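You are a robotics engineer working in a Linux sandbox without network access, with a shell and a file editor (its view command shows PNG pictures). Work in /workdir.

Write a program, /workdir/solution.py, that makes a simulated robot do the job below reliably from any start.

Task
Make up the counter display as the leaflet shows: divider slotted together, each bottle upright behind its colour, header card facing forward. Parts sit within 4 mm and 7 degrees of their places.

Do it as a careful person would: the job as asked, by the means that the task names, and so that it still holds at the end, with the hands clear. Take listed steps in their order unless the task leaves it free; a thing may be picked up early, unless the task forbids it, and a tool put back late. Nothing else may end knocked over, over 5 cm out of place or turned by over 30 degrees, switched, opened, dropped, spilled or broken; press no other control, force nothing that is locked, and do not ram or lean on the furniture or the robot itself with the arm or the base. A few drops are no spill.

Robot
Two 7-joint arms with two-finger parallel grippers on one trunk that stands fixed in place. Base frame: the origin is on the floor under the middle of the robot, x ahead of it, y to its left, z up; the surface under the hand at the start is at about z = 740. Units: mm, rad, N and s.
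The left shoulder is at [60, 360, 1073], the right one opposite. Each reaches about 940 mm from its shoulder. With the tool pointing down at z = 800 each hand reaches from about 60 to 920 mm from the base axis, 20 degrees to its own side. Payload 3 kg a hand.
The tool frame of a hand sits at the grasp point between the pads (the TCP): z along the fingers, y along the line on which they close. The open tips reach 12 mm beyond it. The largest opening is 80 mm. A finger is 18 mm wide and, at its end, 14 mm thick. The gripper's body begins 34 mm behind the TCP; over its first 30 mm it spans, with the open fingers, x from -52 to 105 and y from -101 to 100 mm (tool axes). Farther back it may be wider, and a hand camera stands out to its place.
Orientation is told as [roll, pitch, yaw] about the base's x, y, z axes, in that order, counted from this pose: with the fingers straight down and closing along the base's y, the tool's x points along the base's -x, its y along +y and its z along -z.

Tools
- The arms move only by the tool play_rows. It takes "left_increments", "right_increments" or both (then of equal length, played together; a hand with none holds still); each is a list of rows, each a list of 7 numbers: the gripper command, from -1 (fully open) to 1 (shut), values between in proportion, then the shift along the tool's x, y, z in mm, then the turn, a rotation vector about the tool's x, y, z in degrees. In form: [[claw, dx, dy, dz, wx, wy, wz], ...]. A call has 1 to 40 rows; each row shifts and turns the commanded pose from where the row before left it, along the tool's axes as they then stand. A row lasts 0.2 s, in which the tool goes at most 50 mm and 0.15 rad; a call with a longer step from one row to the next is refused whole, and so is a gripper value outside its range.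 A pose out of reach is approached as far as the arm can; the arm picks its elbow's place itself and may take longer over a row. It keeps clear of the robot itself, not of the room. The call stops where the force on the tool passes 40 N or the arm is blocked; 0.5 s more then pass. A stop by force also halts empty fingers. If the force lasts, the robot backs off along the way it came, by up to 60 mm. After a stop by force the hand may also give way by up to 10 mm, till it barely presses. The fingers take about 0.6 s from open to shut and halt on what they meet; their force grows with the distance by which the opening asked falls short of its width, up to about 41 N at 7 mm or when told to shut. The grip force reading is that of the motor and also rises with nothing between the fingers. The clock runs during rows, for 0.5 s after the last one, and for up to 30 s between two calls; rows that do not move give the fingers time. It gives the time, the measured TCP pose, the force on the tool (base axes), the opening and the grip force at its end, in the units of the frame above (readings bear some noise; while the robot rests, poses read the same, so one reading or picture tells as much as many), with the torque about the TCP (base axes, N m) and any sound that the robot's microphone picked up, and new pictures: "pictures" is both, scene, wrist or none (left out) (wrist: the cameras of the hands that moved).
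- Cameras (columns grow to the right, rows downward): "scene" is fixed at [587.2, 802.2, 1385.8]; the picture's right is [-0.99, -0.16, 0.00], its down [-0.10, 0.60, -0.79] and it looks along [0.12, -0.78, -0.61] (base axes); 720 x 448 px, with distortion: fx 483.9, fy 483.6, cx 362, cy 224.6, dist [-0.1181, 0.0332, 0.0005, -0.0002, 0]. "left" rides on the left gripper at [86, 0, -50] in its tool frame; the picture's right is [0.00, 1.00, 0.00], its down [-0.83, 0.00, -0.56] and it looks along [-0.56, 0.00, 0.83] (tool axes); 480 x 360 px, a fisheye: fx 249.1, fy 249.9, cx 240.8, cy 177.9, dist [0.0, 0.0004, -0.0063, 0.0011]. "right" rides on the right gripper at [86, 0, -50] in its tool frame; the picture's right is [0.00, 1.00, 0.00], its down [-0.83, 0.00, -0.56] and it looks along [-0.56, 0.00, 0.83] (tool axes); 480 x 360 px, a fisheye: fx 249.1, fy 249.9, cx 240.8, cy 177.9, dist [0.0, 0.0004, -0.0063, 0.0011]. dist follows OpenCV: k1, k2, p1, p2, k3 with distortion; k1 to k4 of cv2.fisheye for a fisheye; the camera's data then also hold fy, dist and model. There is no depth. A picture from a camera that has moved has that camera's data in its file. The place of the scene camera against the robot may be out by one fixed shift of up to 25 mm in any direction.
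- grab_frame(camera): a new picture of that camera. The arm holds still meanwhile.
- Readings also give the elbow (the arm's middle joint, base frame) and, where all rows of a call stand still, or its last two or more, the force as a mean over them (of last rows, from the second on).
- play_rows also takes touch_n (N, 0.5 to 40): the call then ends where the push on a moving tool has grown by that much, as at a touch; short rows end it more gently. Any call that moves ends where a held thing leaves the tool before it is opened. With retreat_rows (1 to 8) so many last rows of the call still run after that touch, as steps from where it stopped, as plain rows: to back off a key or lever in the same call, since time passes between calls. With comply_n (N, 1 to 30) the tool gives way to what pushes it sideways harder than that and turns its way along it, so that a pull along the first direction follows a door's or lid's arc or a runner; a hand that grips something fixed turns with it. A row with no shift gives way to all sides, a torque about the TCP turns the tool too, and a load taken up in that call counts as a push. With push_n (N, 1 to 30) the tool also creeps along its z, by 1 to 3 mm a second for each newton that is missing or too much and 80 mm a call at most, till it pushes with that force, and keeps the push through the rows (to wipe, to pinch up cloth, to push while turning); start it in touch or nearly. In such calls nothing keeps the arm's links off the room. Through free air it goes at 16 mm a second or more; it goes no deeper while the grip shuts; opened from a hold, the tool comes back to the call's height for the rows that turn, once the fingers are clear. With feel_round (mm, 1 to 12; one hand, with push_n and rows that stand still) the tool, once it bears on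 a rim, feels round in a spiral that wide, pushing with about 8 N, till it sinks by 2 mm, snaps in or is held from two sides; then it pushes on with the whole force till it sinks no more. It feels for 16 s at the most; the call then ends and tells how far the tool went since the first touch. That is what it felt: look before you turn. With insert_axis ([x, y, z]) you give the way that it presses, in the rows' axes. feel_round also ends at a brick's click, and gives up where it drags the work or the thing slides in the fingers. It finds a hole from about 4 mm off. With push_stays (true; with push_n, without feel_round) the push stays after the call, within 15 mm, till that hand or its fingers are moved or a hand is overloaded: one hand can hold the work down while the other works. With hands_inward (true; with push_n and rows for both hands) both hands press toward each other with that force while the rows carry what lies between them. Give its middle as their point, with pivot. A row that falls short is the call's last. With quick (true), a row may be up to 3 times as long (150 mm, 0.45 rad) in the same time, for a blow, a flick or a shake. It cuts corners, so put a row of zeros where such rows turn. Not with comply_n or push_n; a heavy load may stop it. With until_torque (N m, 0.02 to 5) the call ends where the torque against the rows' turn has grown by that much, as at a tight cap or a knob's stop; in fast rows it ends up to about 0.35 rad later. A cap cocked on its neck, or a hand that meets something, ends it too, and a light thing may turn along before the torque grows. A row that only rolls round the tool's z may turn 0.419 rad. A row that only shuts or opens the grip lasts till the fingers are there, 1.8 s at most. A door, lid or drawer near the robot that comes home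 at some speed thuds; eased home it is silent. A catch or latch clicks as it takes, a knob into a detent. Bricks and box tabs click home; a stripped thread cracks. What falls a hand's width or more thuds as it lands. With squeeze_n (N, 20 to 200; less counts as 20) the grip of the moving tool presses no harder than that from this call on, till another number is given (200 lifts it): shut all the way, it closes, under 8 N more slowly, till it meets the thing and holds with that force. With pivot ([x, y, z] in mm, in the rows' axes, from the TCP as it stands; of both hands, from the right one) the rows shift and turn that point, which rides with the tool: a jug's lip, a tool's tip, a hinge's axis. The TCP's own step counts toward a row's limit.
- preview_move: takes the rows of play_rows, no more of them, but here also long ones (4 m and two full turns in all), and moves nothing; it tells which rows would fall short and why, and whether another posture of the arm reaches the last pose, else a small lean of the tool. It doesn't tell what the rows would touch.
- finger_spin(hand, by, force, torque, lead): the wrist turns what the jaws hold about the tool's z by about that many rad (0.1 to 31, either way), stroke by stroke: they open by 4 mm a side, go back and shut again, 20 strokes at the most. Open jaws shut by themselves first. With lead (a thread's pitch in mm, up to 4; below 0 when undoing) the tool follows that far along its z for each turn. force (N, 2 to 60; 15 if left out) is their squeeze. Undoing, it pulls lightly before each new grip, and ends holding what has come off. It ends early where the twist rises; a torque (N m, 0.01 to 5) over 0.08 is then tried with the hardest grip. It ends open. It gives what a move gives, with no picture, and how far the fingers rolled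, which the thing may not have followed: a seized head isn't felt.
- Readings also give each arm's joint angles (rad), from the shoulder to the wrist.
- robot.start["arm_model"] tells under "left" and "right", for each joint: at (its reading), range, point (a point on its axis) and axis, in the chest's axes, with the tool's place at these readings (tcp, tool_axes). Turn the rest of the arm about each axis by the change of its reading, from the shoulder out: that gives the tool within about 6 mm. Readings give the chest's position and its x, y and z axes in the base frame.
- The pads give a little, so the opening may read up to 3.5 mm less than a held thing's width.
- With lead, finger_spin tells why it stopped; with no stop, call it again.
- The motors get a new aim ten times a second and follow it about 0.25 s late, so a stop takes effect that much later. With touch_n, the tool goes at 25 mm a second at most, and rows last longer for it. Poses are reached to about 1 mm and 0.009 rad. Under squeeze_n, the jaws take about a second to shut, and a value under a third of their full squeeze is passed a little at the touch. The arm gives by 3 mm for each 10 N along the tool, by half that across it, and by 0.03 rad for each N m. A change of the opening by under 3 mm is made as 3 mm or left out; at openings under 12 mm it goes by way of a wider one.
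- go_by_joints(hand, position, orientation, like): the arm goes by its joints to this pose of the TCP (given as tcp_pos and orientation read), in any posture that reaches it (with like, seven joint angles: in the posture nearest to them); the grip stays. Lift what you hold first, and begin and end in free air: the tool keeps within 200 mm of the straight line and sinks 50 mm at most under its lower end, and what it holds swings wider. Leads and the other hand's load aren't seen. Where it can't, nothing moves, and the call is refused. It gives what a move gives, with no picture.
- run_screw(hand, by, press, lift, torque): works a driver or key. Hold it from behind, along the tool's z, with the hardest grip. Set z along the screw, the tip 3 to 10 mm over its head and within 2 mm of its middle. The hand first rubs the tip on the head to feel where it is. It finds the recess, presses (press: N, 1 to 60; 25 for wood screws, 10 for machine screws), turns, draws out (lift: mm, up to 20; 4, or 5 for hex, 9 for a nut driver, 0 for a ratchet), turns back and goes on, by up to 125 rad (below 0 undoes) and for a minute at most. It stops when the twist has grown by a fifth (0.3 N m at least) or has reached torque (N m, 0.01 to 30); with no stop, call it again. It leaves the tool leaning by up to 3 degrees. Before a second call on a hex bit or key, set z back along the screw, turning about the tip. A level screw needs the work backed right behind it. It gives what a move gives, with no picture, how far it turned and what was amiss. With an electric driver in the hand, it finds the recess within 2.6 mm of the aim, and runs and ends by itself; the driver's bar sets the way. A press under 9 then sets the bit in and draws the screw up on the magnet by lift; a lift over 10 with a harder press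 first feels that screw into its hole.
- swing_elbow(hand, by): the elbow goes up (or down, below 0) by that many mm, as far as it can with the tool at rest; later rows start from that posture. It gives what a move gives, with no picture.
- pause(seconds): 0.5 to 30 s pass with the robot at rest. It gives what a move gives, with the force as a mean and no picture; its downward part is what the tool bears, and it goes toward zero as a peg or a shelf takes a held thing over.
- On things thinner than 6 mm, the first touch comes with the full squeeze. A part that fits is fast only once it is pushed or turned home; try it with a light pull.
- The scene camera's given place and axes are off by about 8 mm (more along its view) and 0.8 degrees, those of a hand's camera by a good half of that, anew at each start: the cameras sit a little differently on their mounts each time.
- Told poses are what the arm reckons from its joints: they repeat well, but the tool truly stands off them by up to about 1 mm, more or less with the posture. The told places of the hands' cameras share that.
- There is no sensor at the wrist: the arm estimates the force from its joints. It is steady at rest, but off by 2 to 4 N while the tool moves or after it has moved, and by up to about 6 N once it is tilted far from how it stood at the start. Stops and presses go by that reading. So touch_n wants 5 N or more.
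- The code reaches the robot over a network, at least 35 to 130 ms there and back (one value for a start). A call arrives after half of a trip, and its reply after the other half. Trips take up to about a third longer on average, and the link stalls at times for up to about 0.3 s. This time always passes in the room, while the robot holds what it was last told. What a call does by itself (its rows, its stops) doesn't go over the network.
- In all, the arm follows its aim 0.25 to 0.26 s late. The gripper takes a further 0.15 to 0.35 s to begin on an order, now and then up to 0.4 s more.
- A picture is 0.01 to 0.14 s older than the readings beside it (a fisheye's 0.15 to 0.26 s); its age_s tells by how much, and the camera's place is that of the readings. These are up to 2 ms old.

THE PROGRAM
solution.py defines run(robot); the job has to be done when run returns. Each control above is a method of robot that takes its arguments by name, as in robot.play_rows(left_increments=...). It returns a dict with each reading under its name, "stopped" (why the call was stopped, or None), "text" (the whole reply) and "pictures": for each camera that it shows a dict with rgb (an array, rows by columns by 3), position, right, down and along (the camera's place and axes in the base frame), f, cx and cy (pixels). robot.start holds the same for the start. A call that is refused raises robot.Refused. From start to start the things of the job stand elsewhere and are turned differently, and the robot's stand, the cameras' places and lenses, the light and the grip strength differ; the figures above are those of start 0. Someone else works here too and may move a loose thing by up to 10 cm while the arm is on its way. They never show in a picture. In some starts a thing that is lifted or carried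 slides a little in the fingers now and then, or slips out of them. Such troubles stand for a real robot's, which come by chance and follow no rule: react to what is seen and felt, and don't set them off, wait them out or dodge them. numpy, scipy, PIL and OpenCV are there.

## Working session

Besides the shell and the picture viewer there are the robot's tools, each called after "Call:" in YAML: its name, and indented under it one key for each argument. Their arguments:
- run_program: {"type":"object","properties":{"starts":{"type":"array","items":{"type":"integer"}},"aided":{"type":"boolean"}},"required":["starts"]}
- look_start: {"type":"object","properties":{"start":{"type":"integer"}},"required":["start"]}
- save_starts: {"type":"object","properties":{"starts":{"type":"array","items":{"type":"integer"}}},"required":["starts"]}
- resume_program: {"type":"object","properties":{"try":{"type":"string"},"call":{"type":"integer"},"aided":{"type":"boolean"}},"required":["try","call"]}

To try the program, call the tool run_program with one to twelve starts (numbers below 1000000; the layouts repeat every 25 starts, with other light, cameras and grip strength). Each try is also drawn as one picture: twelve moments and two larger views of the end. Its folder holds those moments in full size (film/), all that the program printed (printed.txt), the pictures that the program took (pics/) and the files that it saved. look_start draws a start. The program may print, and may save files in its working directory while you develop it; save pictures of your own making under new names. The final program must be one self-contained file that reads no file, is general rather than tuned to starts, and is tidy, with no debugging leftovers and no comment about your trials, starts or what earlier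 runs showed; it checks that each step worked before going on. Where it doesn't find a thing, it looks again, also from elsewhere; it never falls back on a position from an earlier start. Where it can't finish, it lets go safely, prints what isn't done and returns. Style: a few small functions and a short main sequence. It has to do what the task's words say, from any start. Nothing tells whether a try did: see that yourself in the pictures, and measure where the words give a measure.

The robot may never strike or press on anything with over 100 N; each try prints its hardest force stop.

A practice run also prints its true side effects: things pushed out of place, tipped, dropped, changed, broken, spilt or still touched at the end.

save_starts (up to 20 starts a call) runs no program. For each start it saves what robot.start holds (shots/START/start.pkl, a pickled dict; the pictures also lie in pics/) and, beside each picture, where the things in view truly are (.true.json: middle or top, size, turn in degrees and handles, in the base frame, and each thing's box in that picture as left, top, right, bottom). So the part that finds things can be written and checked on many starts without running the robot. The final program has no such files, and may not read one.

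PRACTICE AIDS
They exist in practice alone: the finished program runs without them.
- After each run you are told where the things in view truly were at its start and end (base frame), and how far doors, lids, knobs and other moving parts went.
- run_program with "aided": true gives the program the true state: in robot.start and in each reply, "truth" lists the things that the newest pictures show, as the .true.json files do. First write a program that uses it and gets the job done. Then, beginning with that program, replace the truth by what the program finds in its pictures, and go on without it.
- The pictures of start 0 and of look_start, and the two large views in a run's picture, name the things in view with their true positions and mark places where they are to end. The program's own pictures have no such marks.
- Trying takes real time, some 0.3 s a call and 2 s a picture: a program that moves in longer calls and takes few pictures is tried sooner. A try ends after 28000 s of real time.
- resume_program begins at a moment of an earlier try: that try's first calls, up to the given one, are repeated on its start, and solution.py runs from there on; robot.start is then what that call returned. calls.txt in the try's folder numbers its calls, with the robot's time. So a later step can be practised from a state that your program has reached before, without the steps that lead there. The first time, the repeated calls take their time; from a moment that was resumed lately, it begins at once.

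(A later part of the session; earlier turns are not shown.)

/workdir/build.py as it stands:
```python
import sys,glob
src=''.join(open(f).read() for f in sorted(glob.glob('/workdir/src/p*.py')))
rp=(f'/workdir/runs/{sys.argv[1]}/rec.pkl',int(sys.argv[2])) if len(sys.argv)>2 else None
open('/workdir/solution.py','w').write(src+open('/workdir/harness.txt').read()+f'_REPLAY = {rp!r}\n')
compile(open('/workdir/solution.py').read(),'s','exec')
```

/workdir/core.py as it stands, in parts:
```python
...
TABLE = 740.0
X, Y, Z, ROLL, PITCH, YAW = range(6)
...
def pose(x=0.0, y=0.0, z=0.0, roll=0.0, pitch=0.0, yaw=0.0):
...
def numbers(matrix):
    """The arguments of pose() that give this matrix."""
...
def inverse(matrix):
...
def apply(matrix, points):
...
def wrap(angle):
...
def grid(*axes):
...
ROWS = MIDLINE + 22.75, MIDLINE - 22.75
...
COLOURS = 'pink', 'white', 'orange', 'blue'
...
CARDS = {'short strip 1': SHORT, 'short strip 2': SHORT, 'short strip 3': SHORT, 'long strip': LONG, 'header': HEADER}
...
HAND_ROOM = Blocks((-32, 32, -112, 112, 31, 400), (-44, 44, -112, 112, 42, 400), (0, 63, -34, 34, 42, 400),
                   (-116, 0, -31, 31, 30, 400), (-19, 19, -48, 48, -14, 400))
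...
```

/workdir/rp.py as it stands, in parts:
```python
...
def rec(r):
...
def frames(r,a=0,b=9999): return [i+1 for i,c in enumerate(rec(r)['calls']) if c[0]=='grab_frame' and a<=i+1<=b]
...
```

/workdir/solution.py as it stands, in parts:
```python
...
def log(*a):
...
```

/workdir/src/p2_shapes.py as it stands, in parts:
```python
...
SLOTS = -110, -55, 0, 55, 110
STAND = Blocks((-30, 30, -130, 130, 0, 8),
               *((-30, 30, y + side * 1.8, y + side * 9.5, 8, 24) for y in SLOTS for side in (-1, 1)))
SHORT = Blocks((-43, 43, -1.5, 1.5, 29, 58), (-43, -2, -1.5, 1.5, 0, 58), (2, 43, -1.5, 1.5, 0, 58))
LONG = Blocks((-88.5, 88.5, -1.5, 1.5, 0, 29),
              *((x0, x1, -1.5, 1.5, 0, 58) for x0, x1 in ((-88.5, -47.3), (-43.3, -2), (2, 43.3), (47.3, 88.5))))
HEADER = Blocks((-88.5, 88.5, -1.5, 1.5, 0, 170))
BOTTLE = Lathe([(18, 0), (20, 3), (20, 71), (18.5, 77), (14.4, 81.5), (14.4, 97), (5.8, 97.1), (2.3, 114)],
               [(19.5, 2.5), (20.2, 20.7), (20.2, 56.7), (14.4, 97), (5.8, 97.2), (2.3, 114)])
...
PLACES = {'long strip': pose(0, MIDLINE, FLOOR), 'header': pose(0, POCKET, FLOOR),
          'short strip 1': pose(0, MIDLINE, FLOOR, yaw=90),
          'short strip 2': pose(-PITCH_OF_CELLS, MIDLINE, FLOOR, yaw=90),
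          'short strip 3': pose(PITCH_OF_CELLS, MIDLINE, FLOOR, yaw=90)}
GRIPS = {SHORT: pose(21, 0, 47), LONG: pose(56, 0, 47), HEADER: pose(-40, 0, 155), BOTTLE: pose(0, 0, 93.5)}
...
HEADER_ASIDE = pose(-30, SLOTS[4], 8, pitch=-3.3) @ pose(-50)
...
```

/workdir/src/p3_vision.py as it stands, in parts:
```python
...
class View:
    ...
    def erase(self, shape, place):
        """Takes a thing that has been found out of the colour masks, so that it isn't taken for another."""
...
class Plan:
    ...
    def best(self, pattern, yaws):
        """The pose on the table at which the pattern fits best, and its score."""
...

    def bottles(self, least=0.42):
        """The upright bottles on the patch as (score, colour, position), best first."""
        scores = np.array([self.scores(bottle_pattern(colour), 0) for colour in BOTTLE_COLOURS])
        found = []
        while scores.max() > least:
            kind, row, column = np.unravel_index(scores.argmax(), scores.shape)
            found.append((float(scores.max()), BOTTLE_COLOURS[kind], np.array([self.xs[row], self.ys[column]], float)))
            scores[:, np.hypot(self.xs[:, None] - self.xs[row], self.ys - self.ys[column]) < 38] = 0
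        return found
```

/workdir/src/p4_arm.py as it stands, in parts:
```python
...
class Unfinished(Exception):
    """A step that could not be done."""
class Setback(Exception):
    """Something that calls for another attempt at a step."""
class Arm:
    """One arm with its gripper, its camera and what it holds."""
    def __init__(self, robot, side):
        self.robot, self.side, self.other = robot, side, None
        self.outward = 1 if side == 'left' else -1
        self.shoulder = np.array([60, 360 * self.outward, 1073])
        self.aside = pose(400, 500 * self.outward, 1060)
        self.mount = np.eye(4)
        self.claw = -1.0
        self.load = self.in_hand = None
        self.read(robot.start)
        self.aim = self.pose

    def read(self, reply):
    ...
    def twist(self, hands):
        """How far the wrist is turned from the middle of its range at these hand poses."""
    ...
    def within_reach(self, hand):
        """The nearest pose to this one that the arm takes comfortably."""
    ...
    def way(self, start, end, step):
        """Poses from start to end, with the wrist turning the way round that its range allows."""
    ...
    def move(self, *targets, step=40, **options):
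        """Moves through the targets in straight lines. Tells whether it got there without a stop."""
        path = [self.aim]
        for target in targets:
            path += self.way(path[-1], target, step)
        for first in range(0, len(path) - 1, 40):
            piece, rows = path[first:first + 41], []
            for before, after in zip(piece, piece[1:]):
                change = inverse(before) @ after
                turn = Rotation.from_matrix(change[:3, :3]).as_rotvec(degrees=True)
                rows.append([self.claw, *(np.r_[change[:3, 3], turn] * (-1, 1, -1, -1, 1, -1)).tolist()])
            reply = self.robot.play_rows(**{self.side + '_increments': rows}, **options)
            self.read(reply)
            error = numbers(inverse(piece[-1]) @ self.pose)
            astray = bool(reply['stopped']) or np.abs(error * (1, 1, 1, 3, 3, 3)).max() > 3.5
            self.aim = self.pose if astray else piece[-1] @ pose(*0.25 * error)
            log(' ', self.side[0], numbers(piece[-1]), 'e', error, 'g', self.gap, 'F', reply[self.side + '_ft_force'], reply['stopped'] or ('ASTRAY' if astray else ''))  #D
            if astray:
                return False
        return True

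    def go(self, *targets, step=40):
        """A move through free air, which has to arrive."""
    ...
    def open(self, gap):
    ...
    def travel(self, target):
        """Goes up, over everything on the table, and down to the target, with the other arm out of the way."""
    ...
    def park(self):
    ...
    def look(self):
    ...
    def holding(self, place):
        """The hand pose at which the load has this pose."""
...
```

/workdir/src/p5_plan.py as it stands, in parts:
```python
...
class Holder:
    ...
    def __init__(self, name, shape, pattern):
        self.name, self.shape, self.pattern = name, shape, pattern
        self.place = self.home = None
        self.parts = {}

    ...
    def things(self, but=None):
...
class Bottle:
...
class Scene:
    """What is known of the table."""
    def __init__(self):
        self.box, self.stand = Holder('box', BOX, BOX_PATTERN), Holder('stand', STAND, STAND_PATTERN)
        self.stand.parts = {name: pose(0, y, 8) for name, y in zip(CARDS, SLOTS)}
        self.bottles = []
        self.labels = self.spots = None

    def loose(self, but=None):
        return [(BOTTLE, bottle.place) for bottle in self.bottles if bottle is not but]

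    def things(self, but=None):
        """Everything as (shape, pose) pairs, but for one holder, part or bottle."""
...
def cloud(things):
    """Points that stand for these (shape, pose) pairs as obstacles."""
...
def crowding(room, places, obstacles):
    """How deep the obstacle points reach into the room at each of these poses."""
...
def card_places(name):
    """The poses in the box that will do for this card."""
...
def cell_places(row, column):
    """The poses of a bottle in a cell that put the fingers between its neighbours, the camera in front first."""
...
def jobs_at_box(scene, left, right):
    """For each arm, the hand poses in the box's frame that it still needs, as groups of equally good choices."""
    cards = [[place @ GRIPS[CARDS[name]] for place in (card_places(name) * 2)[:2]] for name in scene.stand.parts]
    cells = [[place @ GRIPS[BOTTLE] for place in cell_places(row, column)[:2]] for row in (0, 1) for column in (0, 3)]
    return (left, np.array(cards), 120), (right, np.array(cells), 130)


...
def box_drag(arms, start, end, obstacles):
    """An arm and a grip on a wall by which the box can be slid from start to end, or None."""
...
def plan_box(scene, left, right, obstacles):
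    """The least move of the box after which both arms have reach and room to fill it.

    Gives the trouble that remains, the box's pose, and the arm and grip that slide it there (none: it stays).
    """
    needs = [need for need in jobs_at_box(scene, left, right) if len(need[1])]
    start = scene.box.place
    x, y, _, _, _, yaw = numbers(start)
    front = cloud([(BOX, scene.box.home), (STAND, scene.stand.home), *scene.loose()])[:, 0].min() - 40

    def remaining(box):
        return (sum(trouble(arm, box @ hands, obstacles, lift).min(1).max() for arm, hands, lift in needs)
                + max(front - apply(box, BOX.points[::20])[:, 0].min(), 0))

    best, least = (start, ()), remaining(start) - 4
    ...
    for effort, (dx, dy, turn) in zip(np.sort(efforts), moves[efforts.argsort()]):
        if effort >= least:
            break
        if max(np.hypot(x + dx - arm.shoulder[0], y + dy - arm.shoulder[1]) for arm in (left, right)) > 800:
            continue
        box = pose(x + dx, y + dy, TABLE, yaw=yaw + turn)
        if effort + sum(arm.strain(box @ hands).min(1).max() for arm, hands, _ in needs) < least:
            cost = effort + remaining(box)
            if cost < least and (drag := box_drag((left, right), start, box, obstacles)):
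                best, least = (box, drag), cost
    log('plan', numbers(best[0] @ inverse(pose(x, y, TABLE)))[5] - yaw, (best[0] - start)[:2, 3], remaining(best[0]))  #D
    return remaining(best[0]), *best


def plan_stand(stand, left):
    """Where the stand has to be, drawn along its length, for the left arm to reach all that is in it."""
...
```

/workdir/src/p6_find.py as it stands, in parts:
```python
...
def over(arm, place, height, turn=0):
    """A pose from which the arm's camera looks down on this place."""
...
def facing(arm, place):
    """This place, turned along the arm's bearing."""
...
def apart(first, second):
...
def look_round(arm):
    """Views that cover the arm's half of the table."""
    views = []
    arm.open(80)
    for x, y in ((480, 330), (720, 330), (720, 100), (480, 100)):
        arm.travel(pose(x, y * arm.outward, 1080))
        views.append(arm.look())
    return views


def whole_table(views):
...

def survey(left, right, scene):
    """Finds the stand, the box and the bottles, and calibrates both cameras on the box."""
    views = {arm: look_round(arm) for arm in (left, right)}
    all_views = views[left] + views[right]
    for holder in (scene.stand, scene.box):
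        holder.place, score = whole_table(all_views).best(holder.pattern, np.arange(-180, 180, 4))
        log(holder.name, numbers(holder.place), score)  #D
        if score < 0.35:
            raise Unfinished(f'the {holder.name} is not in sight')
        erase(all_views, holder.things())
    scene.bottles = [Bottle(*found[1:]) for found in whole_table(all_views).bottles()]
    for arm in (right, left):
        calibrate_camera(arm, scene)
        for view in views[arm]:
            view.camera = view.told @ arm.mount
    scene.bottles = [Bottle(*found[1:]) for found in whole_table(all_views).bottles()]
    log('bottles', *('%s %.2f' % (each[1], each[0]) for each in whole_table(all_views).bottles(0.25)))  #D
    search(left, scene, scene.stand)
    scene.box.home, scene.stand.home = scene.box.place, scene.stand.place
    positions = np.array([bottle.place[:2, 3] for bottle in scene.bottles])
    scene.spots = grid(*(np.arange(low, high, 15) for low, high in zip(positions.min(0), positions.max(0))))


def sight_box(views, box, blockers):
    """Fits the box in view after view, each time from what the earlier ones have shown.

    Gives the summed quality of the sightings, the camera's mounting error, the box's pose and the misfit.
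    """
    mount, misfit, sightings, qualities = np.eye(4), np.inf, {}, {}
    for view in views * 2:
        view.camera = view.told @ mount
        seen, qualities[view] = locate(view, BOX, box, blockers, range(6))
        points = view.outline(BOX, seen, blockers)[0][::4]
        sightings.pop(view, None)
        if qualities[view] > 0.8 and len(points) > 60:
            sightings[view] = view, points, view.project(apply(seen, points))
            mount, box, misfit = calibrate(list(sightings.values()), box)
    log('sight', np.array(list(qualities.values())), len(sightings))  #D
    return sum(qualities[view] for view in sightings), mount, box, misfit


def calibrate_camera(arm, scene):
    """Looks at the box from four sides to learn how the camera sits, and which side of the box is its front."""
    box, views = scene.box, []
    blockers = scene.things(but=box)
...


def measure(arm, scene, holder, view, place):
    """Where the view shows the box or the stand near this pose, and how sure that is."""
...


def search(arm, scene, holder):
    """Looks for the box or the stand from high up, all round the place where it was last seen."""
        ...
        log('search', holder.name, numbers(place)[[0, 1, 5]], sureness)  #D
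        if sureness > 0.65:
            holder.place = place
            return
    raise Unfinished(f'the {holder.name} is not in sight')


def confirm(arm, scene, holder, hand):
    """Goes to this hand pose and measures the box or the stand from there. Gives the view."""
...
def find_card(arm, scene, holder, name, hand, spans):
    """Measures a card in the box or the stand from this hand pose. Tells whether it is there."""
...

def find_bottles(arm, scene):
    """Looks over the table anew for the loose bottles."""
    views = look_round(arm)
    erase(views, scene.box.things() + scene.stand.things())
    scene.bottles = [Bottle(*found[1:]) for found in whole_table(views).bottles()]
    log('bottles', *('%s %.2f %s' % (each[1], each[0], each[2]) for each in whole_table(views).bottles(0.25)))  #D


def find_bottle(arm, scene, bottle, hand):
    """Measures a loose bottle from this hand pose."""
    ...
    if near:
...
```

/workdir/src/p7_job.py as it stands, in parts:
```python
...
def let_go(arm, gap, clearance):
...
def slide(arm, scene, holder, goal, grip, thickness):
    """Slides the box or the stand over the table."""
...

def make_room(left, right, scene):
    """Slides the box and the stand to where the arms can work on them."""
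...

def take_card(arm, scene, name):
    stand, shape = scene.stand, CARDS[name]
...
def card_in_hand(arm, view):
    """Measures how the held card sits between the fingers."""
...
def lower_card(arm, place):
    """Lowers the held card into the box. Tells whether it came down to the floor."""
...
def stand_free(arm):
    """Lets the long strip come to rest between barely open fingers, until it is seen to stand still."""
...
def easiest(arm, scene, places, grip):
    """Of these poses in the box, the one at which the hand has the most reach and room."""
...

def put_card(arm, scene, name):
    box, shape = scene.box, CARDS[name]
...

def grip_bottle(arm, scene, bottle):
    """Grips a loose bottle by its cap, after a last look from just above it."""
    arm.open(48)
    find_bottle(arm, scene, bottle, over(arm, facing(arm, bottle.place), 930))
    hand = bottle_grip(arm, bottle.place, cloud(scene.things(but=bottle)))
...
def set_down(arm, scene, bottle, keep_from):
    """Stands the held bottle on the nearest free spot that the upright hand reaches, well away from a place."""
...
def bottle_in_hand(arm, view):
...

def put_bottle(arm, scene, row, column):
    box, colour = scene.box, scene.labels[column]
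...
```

```bash
cd /workdir && python - <<'E'
def sub(f,a,b,cnt=1):
    s=open(f).read(); assert a in s,(f,a); open(f,'w').write(s.replace(a,b,cnt))
def cut(f,a,b,new):
    s=open(f).read(); i=s.index(a); j=s.index(b,i) if b else len(s); open(f,'w').write(s[:i]+new+s[j:])
f='src/p3_vision.py'
sub(f,"def bottles(self, least=0.42):","def bottles(self, least):")
f='src/p4_arm.py'
sub(f,"        self.load = self.in_hand = None\n","        self.load = self.in_hand = None\n        self.glances = itertools.cycle((0, 30, -30))\n")
sub(f,"            if astray:\n                return False\n","""            if self.load and self.claw == 1 and self.gap < 1.5:
                self.load = None
                raise Setback(f'something slipped out of the {self.side} hand')
            if astray:
                return False
""")
f='src/p5_plan.py'
sub(f,"        self.bottles = []\n        self.labels = self.spots = None\n","        self.bottles, self.mirages = [], []\n        self.labels = self.spots = None\n")
sub(f,"""    def loose(self, but=None):""","""    def missing(self, colour):
        \"\"\"How many bottles of this colour are neither in the box nor known to stand on the table.\"\"\"
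        placed = [self.labels[cell[1]] for cell in self.box.parts if cell not in CARDS]
        return len(ROWS) - (placed + [bottle.colour for bottle in self.bottles]).count(colour)

    def loose(self, but=None):""")
sub(f,"for name in scene.stand.parts]\n    cells","for name in CARDS if name not in scene.box.parts]\n    cells")
sub(f,"    needs = [need for need in jobs_at_box(scene, left, right) if len(need[1])]\n","    needs, free = jobs_at_box(scene, left, right), [arm for arm in (left, right) if not arm.load]\n")
sub(f,"box_drag((left, right), start, box, obstacles)","box_drag(free, start, box, obstacles)")
f='src/p6_find.py'
sub(f,"""    views = []
    arm.open(80)
""","""    views, turn = [], next(arm.glances)
    arm.open(80)
""")
sub(f,"arm.travel(pose(x, y * arm.outward, 1080))","arm.travel(pose(x, y * arm.outward, 1080, yaw=turn))")
cut(f,'def survey(','def sight_box','''def list_bottles(scene, views):
    """Notes the loose bottles that these views show, the clearest of each colour."""
    scene.bottles = []
    for score, colour, position in whole_table(views).bottles(0.33):
        bottle = Bottle(colour, position)
        if scene.missing(colour) and all(apart(bottle.place, mirage) > 25 for mirage in scene.mirages):
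            scene.bottles.append(bottle)
            log('  bottle', colour, position, score)  #D


def survey(left, right, scene):
    """Finds the stand, the box and the bottles, and calibrates both cameras on the box."""
    views = {arm: look_round(arm) for arm in (left, right)}
    all_views = views[left] + views[right]
    for holder in (scene.stand, scene.box):
        holder.place, score = whole_table(all_views).best(holder.pattern, np.arange(-180, 180, 4))
        log(holder.name, numbers(holder.place), score)  #D
        if score < 0.35:
            raise Setback(f'the {holder.name} is not in sight')
        erase(all_views, holder.things())
    list_bottles(scene, all_views)
    first, second = (calibrate_camera(arm, scene, views[arm]) for arm in (right, left))
    if abs(numbers(inverse(first) @ second)[YAW]) > 90:
        raise Setback("the box's front can't be told from its back")
    list_bottles(scene, all_views)
    if any(scene.missing(colour) for colour in COLOURS):
        find_bottles(right, scene)
    if len(scene.bottles) < 2:
        raise Setback('the bottles are not in sight')
    search(left, scene, scene.stand)
    scene.box.home, scene.stand.home = scene.box.place, scene.stand.place
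    positions = np.array([bottle.place[:2, 3] for bottle in scene.bottles])
    scene.spots = grid(*(np.arange(low, high, 15) for low, high in zip(positions.min(0), positions.max(0))))


''')
cut(f,'def calibrate_camera(','def measure','''def calibrate_camera(arm, scene, far_views):
    """Looks at the box from four sides to learn how the camera sits. Gives the box's pose, the right way round."""
    box, views = scene.box, []
    blockers = scene.things(but=box)
    for turn, side, height in ((100, 35, 890), (35, -35, 1040), (-35, 35, 890), (-100, -35, 1040)):
        hand = arm.within_reach(facing(arm, box.place) @ pose(z=height - TABLE, yaw=turn * arm.outward) @ pose(y=side))
        if crowding(HAND_ROOM, hand, cloud(blockers)) > 0:
            hand[2, 3] = 940
        arm.travel(hand)
        views.append(arm.look())
    views = sorted(views, key=lambda view: -view.told[2, 3]) + far_views
    quality, mount, place, misfit = max((sight_box(views, box.place @ pose(yaw=turn), blockers) for turn in (0, 180)),
                                        key=lambda result: result[0])
    log('mount', numbers(mount), 'box', numbers(place), quality, misfit)  #D
    if quality < 4 or misfit > 1:
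        raise Setback(f"the {arm.side} camera's pictures of the box don't agree")
    arm.mount, box.place = mount, place
    for view in views:
        view.camera = view.told @ mount
    return place


''')
cut(f,'def find_bottles(','def find_bottle(','''def find_bottles(arm, scene):
    """Looks over the table anew for the loose bottles."""
    views = look_round(arm)
    erase(views, scene.box.things() + scene.stand.things())
    list_bottles(scene, views)


''')
sub(f,"""    find_bottles(arm, scene)
    raise Setback(f'a {bottle.colour} bottle is not where it was')""","""    last_seen = bottle.place
    find_bottles(arm, scene)
    if any(apart(each.place, last_seen) < 20 for each in scene.bottles):
        scene.doubts.append(last_seen)
    raise Setback(f'a {bottle.colour} bottle is not where it was')""")
E
grep -n "mirage\|doubts" src/*.py
```

```text
src/p5_plan.py:29:        self.bottles, self.mirages = [], []
src/p6_find.py:48:        if scene.missing(colour) and all(apart(bottle.place, mirage) > 25 for mirage in scene.mirages):
src/p6_find.py:221:        scene.doubts.append(last_seen)
```

```bash
cd /workdir && cat > ed.py <<'E'
def sub(f,a,b,cnt=1):
    f='/workdir/src/'+f; s=open(f).read(); assert a in s,(f,a); open(f,'w').write(s.replace(a,b,cnt))
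def cut(f,a,b,new):
    f='/workdir/src/'+f; s=open(f).read(); i=s.index(a); j=s.index(b,i) if b else len(s); open(f,'w').write(s[:i]+new+s[j:])
P1,P2,P3,P4,P5,P6,P7='p1_geom.py p2_shapes.py p3_vision.py p4_arm.py p5_plan.py p6_find.py p7_job.py'.split()
E
python - <<'E'
from ed import *
sub(P5,"self.bottles, self.mirages = [], []","self.bottles, self.misses = [], []")
sub(P6,"all(apart(bottle.place, mirage) > 25 for mirage in scene.mirages)","sum(apart(bottle.place, miss) < 25 for miss in scene.misses) < 2")
sub(P6,"""    last_seen = bottle.place
    find_bottles(arm, scene)
    if any(apart(each.place, last_seen) < 20 for each in scene.bottles):
        scene.doubts.append(last_seen)
""","""    scene.misses.append(bottle.place)
    find_bottles(arm, scene)
""")
sub(P6,"""        if sureness > 0.65:
            holder.place = place
            return
""","""        if sureness > 0.65:
            holder.place = place
            return
""")
cut(P7,'def make_room(','def take_card(','''def place_box(left, right, scene):
    """Slides the box to where both arms can work in it, after taking bottles out of its way."""
    stand = scene.stand
    on_stand = [(STAND, pose()), (HEADER, HEADER_ASIDE), *((CARDS[name], local) for name, local in stand.parts.items())]
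    stand_things = [(shape, base @ local) for shape, local in on_stand for base in (stand.place, plan_stand(stand, left))]
    for cleared in range(4):
        remaining, place, drag = plan_box(scene, left, right, cloud(scene.loose() + stand_things))
        if remaining < 6 or cleared == 3:
            break
        bottle = min((each for each in scene.bottles if each.colour in COLOURS), key=lambda each: apart(each.place, place))
        grip_bottle(right, scene, bottle)
        set_down(right, scene, bottle, keep_from=place)
    if drag:
        slide(drag[0], scene, scene.box, place, drag[1], 3)
    scene.box.settled = scene.box.place


def keep_box_in_reach(left, right, scene):
    if apart(scene.box.place, scene.box.settled) > 15:
        place_box(left, right, scene)


def pull_stand(arm, scene):
    """Draws the stand toward the arm, if the header is out of reach."""
    goal = plan_stand(scene.stand, arm)
    if apart(goal, scene.stand.place) > 10:
        scene.stand.pulled = True
        slide(arm, scene, scene.stand, goal, pose(0, SLOTS[0], 48), 3)


''')
cut(P7,'def put_card(','def grip_bottle(','''def insert_card(arm, scene, name):
    box, shape = scene.box, CARDS[name]
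    local = easiest(arm, scene, card_places(name), GRIPS[shape])
    if shape is SHORT:
        local = pose(*(box.parts['long strip'] - PLACES['long strip'])[:2, 3].clip(-0.8, 0.8)) @ local
    card_in_hand(arm, confirm(arm, scene, box, arm.holding(box.place @ local @ pose(z=125 if shape is HEADER else 75))))
    if not lower_card(arm, box.place @ local):
        arm.go(pose(z=TABLE + 80 - (arm.pose @ arm.in_hand)[2, 3]) @ arm.aim, step=6)
        raise Setback(f"the {name} doesn't go in")
    if shape is LONG:
        stand_free(arm)
    let_go(arm, 16, 35)
    box.parts[name] = local


def put_card(arm, scene, name):
    """Takes a card from the stand, lowers it into the box and checks that it stands there."""
    box = scene.box
    if not box.parts:
        keep_box_in_reach(arm, arm.other, scene)
    if name in scene.stand.parts:
        take_card(arm, scene, name)
        arm.go(pose(z=30) @ arm.aim, step=10)
        del scene.stand.parts[name]
    if arm.load:
        insert_card(arm, scene, name)
    if name not in box.parts:
        raise Unfinished(f'the {name} was dropped')
    arm.open(80)
    turn = numbers(box.parts[name])[YAW] + (45 if arm.twist(arm.aim) < 0 else -45)
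    for glance in (0, 20, -20):
        hand = over(arm, box.place, 1000 if name == 'header' else 920, turn + glance)
        if find_card(arm, scene, box, name, hand, {X: 3, Y: 4, YAW: 2}):
            return
    raise Unfinished(f"the {name} isn't in its place")


''')
sub(P7,"find_bottle(arm, scene, bottle, over(arm, facing(arm, bottle.place), 930))","find_bottle(arm, scene, bottle, over(arm, facing(arm, bottle.place), 930, 30 * (len(scene.misses) % 2)))")
cut(P7,'def put_bottle(',None,'''def take_bottle(arm, scene, colour):
    """Takes the nearest loose bottle of this colour, so that it hangs straight below the hand."""
    bottles = [each for each in scene.bottles if each.colour == colour]
    if not bottles:
        find_bottles(arm, scene)
        raise Setback(f'no {colour} bottle is in sight')
    bottle = min(bottles, key=lambda each: np.linalg.norm(each.place[:3, 3] - arm.shoulder))
    grip_bottle(arm, scene, bottle)
    if arm.in_hand[2, 2] < 0.999:
        set_down(arm, scene, bottle, keep_from=scene.box.place)
        grip_bottle(arm, scene, bottle)
    scene.bottles.remove(bottle)


def put_bottle(arm, scene, row, column):
    """Stands a bottle of the colour that the label asks for in this cell."""
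    box = scene.box
    if len(box.parts) < len(CARDS):
        keep_box_in_reach(arm.other, arm, scene)
    if not arm.load:
        take_bottle(arm, scene, scene.labels[column])
    local = easiest(arm, scene, cell_places(row, column), GRIPS[BOTTLE])
    for height in (130, 66):
        bottle_in_hand(arm, confirm(arm, scene, box, arm.holding(box.place @ local @ pose(z=height))))
    place = box.place @ local
    if arm.move(*(arm.holding(place @ pose(z=z)) for z in (63, 4)), step=5, touch_n=7):
        arm.move(arm.holding(place @ pose(z=-5)), step=2, touch_n=5)
    log('seated', numbers(inverse(place) @ arm.pose @ arm.in_hand))  #D
    if (inverse(place) @ arm.pose @ arm.in_hand)[2, 3] > 3:
        arm.go(arm.holding(place @ pose(z=70)), step=8)
        raise Setback("a bottle doesn't go in")
    let_go(arm, 40, 45)
    box.parts[row, column] = local


def stand_back(arm, scene):
    """Slides the empty stand back to where it stood."""
    if scene.stand.pulled and apart(scene.stand.place, scene.stand.home) > 25:
        slide(arm, scene, scene.stand, scene.stand.home, pose(0, SLOTS[0], 26), 19)


def persist(step, *arguments):
    """Does a step, anew after each setback."""
    for _ in range(6):
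        try:
            return step(*arguments)
        except Setback as setback:
            reason = setback
            log('SETBACK', setback)  #D
    raise Unfinished(reason)


def run(robot):
    left, right, scene = Arm(robot, 'left'), Arm(robot, 'right'), Scene()
    left.other, right.other = right, left
    persist(survey, left, right, scene)
    persist(place_box, left, right, scene)
    persist(pull_stand, left, scene)
    scene.labels = persist(read_labels, (left, right), scene)
    log(scene.labels)  #D
    persist(header_aside, left, scene)
    for name in ('long strip', 'short strip 1', 'short strip 2', 'short strip 3'):
        persist(put_card, left, scene, name)
    for row, column in itertools.product(range(2), range(4)):
        persist(put_bottle, right, scene, row, column)
    persist(put_card, left, scene, 'header')
    persist(stand_back, left, scene)
    left.park()
    log('DONE')  #D
    print('DONE')  #D
''')
sub(P5,"        self.place = self.home = None\n        self.parts = {}","        self.place = self.home = self.settled = None\n        self.parts, self.pulled = {}, False")
E
python build.py && python replay.py 017_start1 | cut -c1-140
```

```text
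26 stand [720.0 240.0 740.0 0.0 0.0 -72.0] 0.68
26 box [795.0 80.0 740.0 0.0 0.0 -20.0] 0.65
26   bottle blue [680.0 -410.0] 0.67
26   bottle pink [555.0 -370.0] 0.63
26   bottle pink [875.0 -390.0] 0.62
26   bottle orange [660.0 -95.0] 0.61
26   bottle purple [715.0 -275.0] 0.61
26   bottle orange [725.0 -180.0] 0.59
26   bottle white [650.0 -200.0] 0.54
26   bottle blue [755.0 -70.0] 0.54
26   bottle white [835.0 -205.0] 0.50
42 sight [0.95 0.95 0.83 0.97 0.94 0.92 0.96 0.98] 8
42 sight [0.73 0.68 0.75 0.95 0.97 0.90 0.74 0.79] 3
42 mount [-2.0 5.7 0.8 -0.8 -0.1 0.1] box [807.6 73.2 740.0 0.0 0.0 -19.2] 7.49 0.26
45 ~~~~^^^^^^^^
  File "sol", line 1207, in run
  File "sol", line 1197, in persist
  File "sol", line 766, in survey
  File "sol", line 766, in <genexpr>
  File "sol", l
```

```bash
cd /workdir && python - <<'E'
from ed import *
sub(P7,"if remaining < 6 or cleared == 3:","if remaining < 6 or cleared == 3 or right.load:")
E
python build.py
```

```text
(no output)
```

Call:
run_program:
  starts: [1,9,13,6]
  aided: true

```text
start 1: the program ran to its end; ended at 250 s after 170 calls; force stops 0; side effects: wj strip long is still touched; picture: runs/018_start1/film.png
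truly, at the start (base frame, mm): counter box middle [808.0, 72.0, 771.0], turned -19.0 degrees; long divider strip middle [784.0, 254.0, 777.0], turned -75.0 degrees; short divider strip middle [624.0, 211.0, 777.0], turned -75.0 degrees; short divider strip middle [677.0, 225.0, 777.0], turned -75.0 degrees; short divider strip middle [731.0, 240.0, 777.0], turned -75.0 degrees; header card middle [835.0, 268.0, 833.0], turned -75.0 degrees; blue display bottle middle [764.0, -75.0, 797.0], turned 147.0 degrees; white display bottle middle [656.0, -202.0, 797.0], turned -86.0 degrees; pink display bottle middle [565.0, -374.0, 797.0], turned -99.0 degrees; orange display bottle middle [670.0, -98.0, 797.0], turned -97.0 degrees; blue display bottle middle [693.0, -419.0, 797.0], turned -62.0 degrees; white display bottle middle [846.0, -209.0, 797.0], turned -87.0 degrees; orange display bottle middle [733.0, -186.0, 797.0], turned -128.0 degrees; pink display bottle middle [887.0, -395.0, 797.0], turned -47.0 degrees; purple display bottle middle [725.0, -282.0, 797.0], turned -67.0 degrees; strip stand middle [731.0, 240.0, 752.0], turned -75.0 degrees
truly, at the end (base frame, mm): counter box middle [668.0, 39.0, 771.0], turned -20.0 degrees; long divider strip middle [671.0, 33.0, 864.0], turned 161.0 degrees; short divider strip middle [626.0, 211.0, 777.0], turned -75.0 degrees; short divider strip middle [679.0, 226.0, 777.0], turned -75.0 degrees; short divider strip middle [732.0, 240.0, 777.0], turned -75.0 degrees; header card middle [818.0, 353.0, 830.0], turned -75.0 degrees; blue display bottle middle [764.0, -75.0, 797.0], turned 147.0 degrees; white display bottle middle [656.0, -202.0, 797.0], turned -86.0 degrees; pink display bottle middle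 [565.0, -374.0, 797.0], turned -99.0 degrees; orange display bottle middle [670.0, -98.0, 797.0], turned -97.0 degrees; blue display bottle middle [693.0, -419.0, 797.0], turned -62.0 degrees; white display bottle middle [846.0, -209.0, 797.0], turned -87.0 degrees; orange display bottle middle [733.0, -186.0, 797.0], turned -128.0 degrees; pink display bottle middle [887.0, -395.0, 797.0], turned -47.0 degrees; strip stand middle [732.0, 240.0, 752.0], turned -75.0 degrees; purple display bottle middle [725.0, -282.0, 797.0], turned -67.0 degrees
reason)
<run_path>.Unfinished: the long strip doesn't go in

start 9: the program ran to its end; ended at 306 s after 205 calls; force stops 0; side effects: wj strip on the floor; picture: runs/018_start9/film.png
truly, at the start (base frame, mm): counter box middle [760.0, 134.0, 771.0], turned 174.0 degrees; long divider strip middle [875.0, 406.0, 777.0], turned -120.0 degrees; short divider strip middle [732.0, 490.0, 777.0], turned -120.0 degrees; short divider strip middle [780.0, 462.0, 777.0], turned -120.0 degrees; short divider strip middle [827.0, 434.0, 777.0], turned -120.0 degrees; header card middle [921.0, 379.0, 833.0], turned -120.0 degrees; blue display bottle middle [633.0, 16.0, 797.0], turned -139.0 degrees; white display bottle middle [637.0, -173.0, 797.0], turned -44.0 degrees; pink display bottle middle [646.0, -308.0, 797.0], turned -82.0 degrees; orange display bottle middle [665.0, -83.0, 797.0], turned -128.0 degrees; blue display bottle middle [725.0, -249.0, 797.0], turned -94.0 degrees; white display bottle middle [804.0, -37.0, 797.0], turned -72.0 degrees; orange display bottle middle [824.0, -164.0, 797.0], turned -142.0 degrees; pink display bottle middle [938.0, -160.0, 797.0], turned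 -90.0 degrees; purple display bottle middle [725.0, -182.0, 797.0], turned -67.0 degrees; strip stand middle [827.0, 434.0, 752.0], turned -120.0 degrees
truly, at the end (base frame, mm): counter box middle [639.0, 62.0, 771.0], turned -96.0 degrees; long divider strip middle [635.0, 63.0, 773.0], turned -96.0 degrees; short divider strip middle [441.0, 172.0, 474.0], turned -46.0 degrees; short divider strip middle [595.0, 570.0, 777.0], turned -121.0 degrees; short divider strip middle [643.0, 542.0, 777.0], turned -121.0 degrees; header card middle [782.0, 559.0, 830.0], turned -121.0 degrees; blue display bottle middle [658.0, -230.0, 797.0], turned -156.0 degrees; white display bottle middle [637.0, -173.0, 797.0], turned -44.0 degrees; pink display bottle middle [646.0, -308.0, 797.0], turned -82.0 degrees; orange display bottle middle [665.0, -83.0, 797.0], turned -128.0 degrees; blue display bottle middle [725.0, -249.0, 797.0], turned -94.0 degrees; white display bottle middle [804.0, -37.0, 797.0], turned -72.0 degrees; orange display bottle middle [824.0, -164.0, 797.0], turned -142.0 degrees; pink display bottle middle [938.0, -160.0, 797.0], turned -90.0 degrees; purple display bottle middle [725.0, -182.0, 797.0], turned -67.0 degrees; strip stand middle [643.0, 542.0, 752.0], turned -121.0 degrees
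pped')
<run_path>.Unfinished: the short strip 1 was dropped

start 13: the program ran to its end; ended at 732 s after 524 calls; force stops 0; side effects: wj header is still touched; picture: runs/018_start13/film.png
truly, at the start (base frame, mm): counter box middle [733.0, -54.0, 771.0], turned -162.0 degrees; long divider strip middle [866.0, 152.0, 777.0], turned -103.0 degrees; short divider strip middle [705.0, 189.0, 777.0], turned -103.0 degrees; short divider strip middle [759.0, 176.0, 777.0], turned -103.0 degrees; short divider strip middle [812.0, 164.0, 777.0], turned -103.0 degrees; header card middle [918.0, 140.0, 833.0], turned -103.0 degrees; blue display bottle middle [731.0, -198.0, 797.0], turned -104.0 degrees; white display bottle middle [649.0, -393.0, 797.0], turned -93.0 degrees; pink display bottle middle [583.0, -437.0, 797.0], turned -78.0 degrees; orange display bottle middle [630.0, -284.0, 797.0], turned -100.0 degrees; blue display bottle middle [700.0, -456.0, 797.0], turned -74.0 degrees; white display bottle middle [801.0, -243.0, 797.0], turned -97.0 degrees; orange display bottle middle [816.0, -344.0, 797.0], turned -99.0 degrees; pink display bottle middle [817.0, -453.0, 797.0], turned -35.0 degrees; purple display bottle middle [725.0, -382.0, 797.0], turned -67.0 degrees; strip stand middle [812.0, 164.0, 752.0], turned -103.0 degrees
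truly, at the end (base frame, mm): counter box middle [671.0, -19.0, 771.0], turned 168.0 degrees; long divider strip middle [672.0, -16.0, 773.0], turned 168.0 degrees; short divider strip middle [672.0, -16.0, 773.0], turned -102.0 degrees; short divider strip middle [716.0, -25.0, 773.0], turned -101.0 degrees; short divider strip middle [628.0, -6.0, 773.0], turned -102.0 degrees; header card middle [662.0, -65.0, 906.0], turned 169.0 degrees; blue display bottle middle [611.0, 21.0, 801.0], turned 95.0 degrees; white display bottle middle [688.0, -42.0, 801.0], turned 123.0 degrees; pink display bottle middle [733.0, -52.0, 801.0], turned 144.0 degrees; orange display bottle middle [646.0, -34.0, 801.0], turned 106.0 degrees; blue display bottle middle [601.0, -23.0, 801.0], turned 147.0 degrees; white display bottle middle [699.0, 2.0, 801.0], turned 106.0 degrees; orange display bottle middle [654.0, 12.0, 801.0], turned 113.0 degrees; pink display bottle middle [744.0, -8.0, 801.0], turned -175.0 degrees; strip stand middle [677.0, 195.0, 752.0], turned -102.0 degrees; purple display bottle middle [725.0, -382.0, 797.0], turned -67.0 degrees
hed(reason)
<run_path>.Unfinished: the header doesn't go in

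start 6: the program ran to its end; ended at 308 s after 216 calls; force stops 0; side effects: wj strip is still touched; picture: runs/018_start6/film.png
truly, at the start (base frame, mm): counter box middle [744.0, 64.0, 771.0], turned 131.0 degrees; long divider strip middle [806.0, 312.0, 777.0], turned -60.0 degrees; short divider strip middle [662.0, 230.0, 777.0], turned -60.0 degrees; short divider strip middle [710.0, 258.0, 777.0], turned -60.0 degrees; short divider strip middle [758.0, 285.0, 777.0], turned -60.0 degrees; header card middle [852.0, 339.0, 833.0], turned -60.0 degrees; blue display bottle middle [674.0, -144.0, 797.0], turned -128.0 degrees; white display bottle middle [660.0, -220.0, 797.0], turned -76.0 degrees; pink display bottle middle [671.0, -306.0, 797.0], turned -53.0 degrees; orange display bottle middle [772.0, -109.0, 797.0], turned -104.0 degrees; blue display bottle middle [776.0, -359.0, 797.0], turned -74.0 degrees; white display bottle middle [886.0, -90.0, 797.0], turned -96.0 degrees; orange display bottle middle [894.0, -226.0, 797.0], turned -83.0 degrees; pink display bottle middle [920.0, -333.0, 797.0], turned -38.0 degrees; purple display bottle middle [775.0, -232.0, 797.0], turned -67.0 degrees; strip stand middle [758.0, 285.0, 752.0], turned -60.0 degrees
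truly, at the end (base frame, mm): counter box middle [674.0, -6.0, 771.0], turned 71.0 degrees; long divider strip middle [677.0, -8.0, 773.0], turned 71.0 degrees; short divider strip middle [676.0, -15.0, 849.0], turned 161.0 degrees; short divider strip middle [712.0, 259.0, 777.0], turned -60.0 degrees; short divider strip middle [760.0, 286.0, 777.0], turned -60.0 degrees; header card middle [813.0, 416.0, 830.0], turned -60.0 degrees; blue display bottle middle [674.0, -144.0, 797.0], turned -128.0 degrees; white display bottle middle [660.0, -220.0, 797.0], turned -76.0 degrees; pink display bottle middle [671.0, -306.0, 797.0], turned -53.0 degrees; orange display bottle middle [772.0, -109.0, 797.0], turned -104.0 degrees; blue display bottle middle [776.0, -359.0, 797.0], turned -74.0 degrees; white display bottle middle [886.0, -90.0, 797.0], turned -96.0 degrees; orange display bottle middle [894.0, -226.0, 797.0], turned -83.0 degrees; pink display bottle middle [920.0, -333.0, 797.0], turned -38.0 degrees; purple display bottle middle [775.0, -232.0, 797.0], turned -67.0 degrees; strip stand middle [760.0, 287.0, 752.0], turned -60.0 degrees
son)
<run_path>.Unfinished: the short strip 1 doesn't go in
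```

```bash
cd /workdir; cat > tr.py <<'E'
"""truth of the held thing relative to the hand at each picture"""
import sys
from rp import *
r=sys.argv[1]; a,b=(int(sys.argv[2]),int(sys.argv[3])) if len(sys.argv)>2 else (0,9999)
for n in frames(r,a,b):
    c=rec(r)['calls'][n-1]; side=c[1]['camera']; H,g=hand(r,n,side)
    if not(1.5<g<3.6 or 5<g<30 and not 15<g<23): continue
    T=[t for t in c[2].get('truth') or [] if any(k in t['name'] for k in('strip','header','bottle')) and 'stand' not in t['name']]
    t=min(T,key=lambda t:np.linalg.norm(np.array(t['centre'])-H[:3,3]))
    bx=[(t['centre'][:2],t['yaw']) for t in c[2]['truth'] if 'box' in t['name']]
    print(n,t['name'][:12],np.round(apply(inverse(H),t['centre']),1),'yaw',round(wrap(t['yaw']-numbers(H)[5]),1),'tilt',t['tilt'],'g',g,bx)
E
./lg 018_start1 60 | cut -c1-150 | head -40; python tr.py 018_start1
```

```text
62 search stand [730.7 239.1 -75.0] 0.93
62 plan 0.00 [-150.0 -30.0] 0.00
66 confirm box [808.9 71.2 -19.2] moved [-0.4 -0.3 0.2] 0.98
72 confirm box [808.8 71.5 -19.1] moved [-0.2 0.2 0.1] 0.89
83 confirm box [659.6 41.0 -19.4] moved [-0.0 -0.8 -0.1] 0.97
88 confirm box [660.0 40.1 -18.8] moved [0.7 -0.8 0.6] 0.97
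88 labels [23.9 8.8 3.5 7.1 24.2 28.3 -9.2 -17.3]
88 (pink white orange blue)
93 confirm stand [731.7 239.3 -74.7] moved [0.0 1.0 0.3] 0.80
93 find_card header [1.2 108.8 8.0 0.9 0.0 -0.0] 0.89
98 confirm stand [732.3 239.2 -74.7] moved [0.3 0.6 -0.0] 0.82
110 confirm stand [731.4 239.4 -74.8] moved [-0.4 -0.8 -0.1] 0.80
110 find_card long strip [0.9 55.3 8.0 -0.1 0.0 0.0] 0.83
116 confirm stand [731.4 238.8 -74.6] moved [0.6 -0.1 0.2] 0.75
125 confirm box [661.3 40.5 -19.2] moved [1.1 0.8 -0.4] 0.90
125 card_in_hand [-55.8 -1.2 -46.2 -0.0 0.4 -0.1] 0.79 [-4.7 -0.0 3.6 -0.0 1.7 0.0] 0.86
128 seated [0.4 0.2 14.2 -0.0 0.3 -0.2]
130 SETBACK the long strip doesn't go in
133 confirm box [667.0 38.3 -19.7] moved [6.1 -0.2 -0.5] 0.89
133 card_in_hand [-55.8 -0.8 -46.2 -0.0 0.4 -0.1] 0.78 [-1.7 -0.0 1.2 -0.0 0.4 -0.0] 0.78
136 seated [1.2 0.8 7.3 0.1 0.5 0.3]
138 SETBACK the long strip doesn't go in
141 confirm box [668.1 37.9 -19.6] moved [1.2 -0.0 0.0] 0.92
141 card_in_hand [-55.8 -0.5 -46.2 -0.0 0.4 -0.2] 0.78 [0.0 0.0 -0.7 0.0 -0.4 -0.0] 0.78
144 seated [1.3 1.1 7.2 0.1 0.3 -0.2]
146 SETBACK the long strip doesn't go in
149 confirm box [668.4 37.7 -19.6] moved [0.4 -0.1 0.0] 0.92
149 card_in_hand [-55.8 -0.8 -46.2 -0.0 0.4 -0.1] 0.78 [-0.3 -0.0 0.1 -0.0 -0.3 0.0] 0.78
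152 seated [2.0 0.0 7.0 -0.0 0.1 -0.0]
154 SETBACK the long strip doesn't go in
157 confirm box [668.4 37.7 -19.6] moved [-0.0 -0.1 0.0] 0.93
157 card_in_hand [-55.8 -0.7 -46.2 -0.0 0.4 -0.1] 0.77 [0.9 0.0 -1.3 0.0 -0.8 -0.0] 0.78
160 seated [1.3 -0.2 7.0 0.0 -0.0 0.1]
162 SETBACK the long strip doesn't go in
165 confirm box [668.9 37.4 -19.6] moved [0.6 -0.1 0.0] 0.90
165 card_in_hand [-55.8 -0.5 -46.2 -0.0 0.4 -0.1] 0.77 [1.0 0.0 -1.4 0.0 -0.7 -0.0] 0.79
168 seated [0.8 0.2 7.0 0.1 0.2 0.1]
170 SETBACK the long strip doesn't go in
170 Traceback (most recent call last):
170 cpu 32.27
125 long divider [-56.8  -0.4 -17.3] yaw -0.1 tilt 0 g 3.1 [([659.0, 42.0], -19.0)]
127 long divider [-56.9  -0.  -18.2] yaw -0.1 tilt 4 g 3.1 [([659.0, 42.0], -19.0)]
129 long divider [-60.4  -0.6  -4.4] yaw 0.3 tilt 13 g 3.1 [([666.0, 39.0], -20.0)]
133 long divider [-60.1  -0.4  -4.4] yaw 0.3 tilt 12 g 3.1 [([665.0, 40.0], -20.0)]
135 long divider [-60.7  -0.5  -4.7] yaw 0.2 tilt 16 g 3.1 [([665.0, 40.0], -20.0)]
137 long divider [-60.7  -0.6  -1.5] yaw 0.3 tilt 16 g 3.1 [([666.0, 40.0], -20.0)]
141 long divider [-60.7  -0.8  -0.9] yaw -0.2 tilt 15 g 3.1 [([666.0, 40.0], -20.0)]
143 long divider [-60.9  -0.9  -1. ] yaw -0.3 tilt 19 g 3.1 [([666.0, 40.0], -20.0)]
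145 long divider [-60.4  -1.   -1.4] yaw -0.3 tilt 16 g 3.1 [([666.0, 39.0], -20.0)]
149 long divider [-60.4  -0.9  -1.6] yaw 0.2 tilt 15 g 3.1 [([666.0, 39.0], -20.0)]
151 long divider [-60.7  -0.9  -1.2] yaw -0.3 tilt 20 g 3.1 [([666.0, 39.0], -20.0)]
153 long divider [-60.7  -0.4  -1.2] yaw -0.4 tilt 16 g 3.1 [([667.0, 39.0], -20.0)]
157 long divider [-60.6  -0.9  -0.7] yaw 0.6 tilt 16 g 3.1 [([667.0, 39.0], -20.0)]
159 long divider [-60.7  -0.8  -1. ] yaw -0.4 tilt 20 g 3.1 [([667.0, 39.0], -20.0)]
161 long divider [-60.8  -0.4  -1.2] yaw 0.4 tilt 16 g 3.1 [([667.0, 39.0], -20.0)]
165 long divider [-60.8  -0.3  -0.4] yaw 0.4 tilt 16 g 3.1 [([667.0, 39.0], -20.0)]
167 long divider [-60.7  -1.1  -1.3] yaw 0.4 tilt 20 g 3.1 [([667.0, 39.0], -20.0)]
169 long divider [-60.8  -1.   -1.2] yaw 0.3 tilt 16 g 3.1 [([668.0, 39.0], -20.0)]
```

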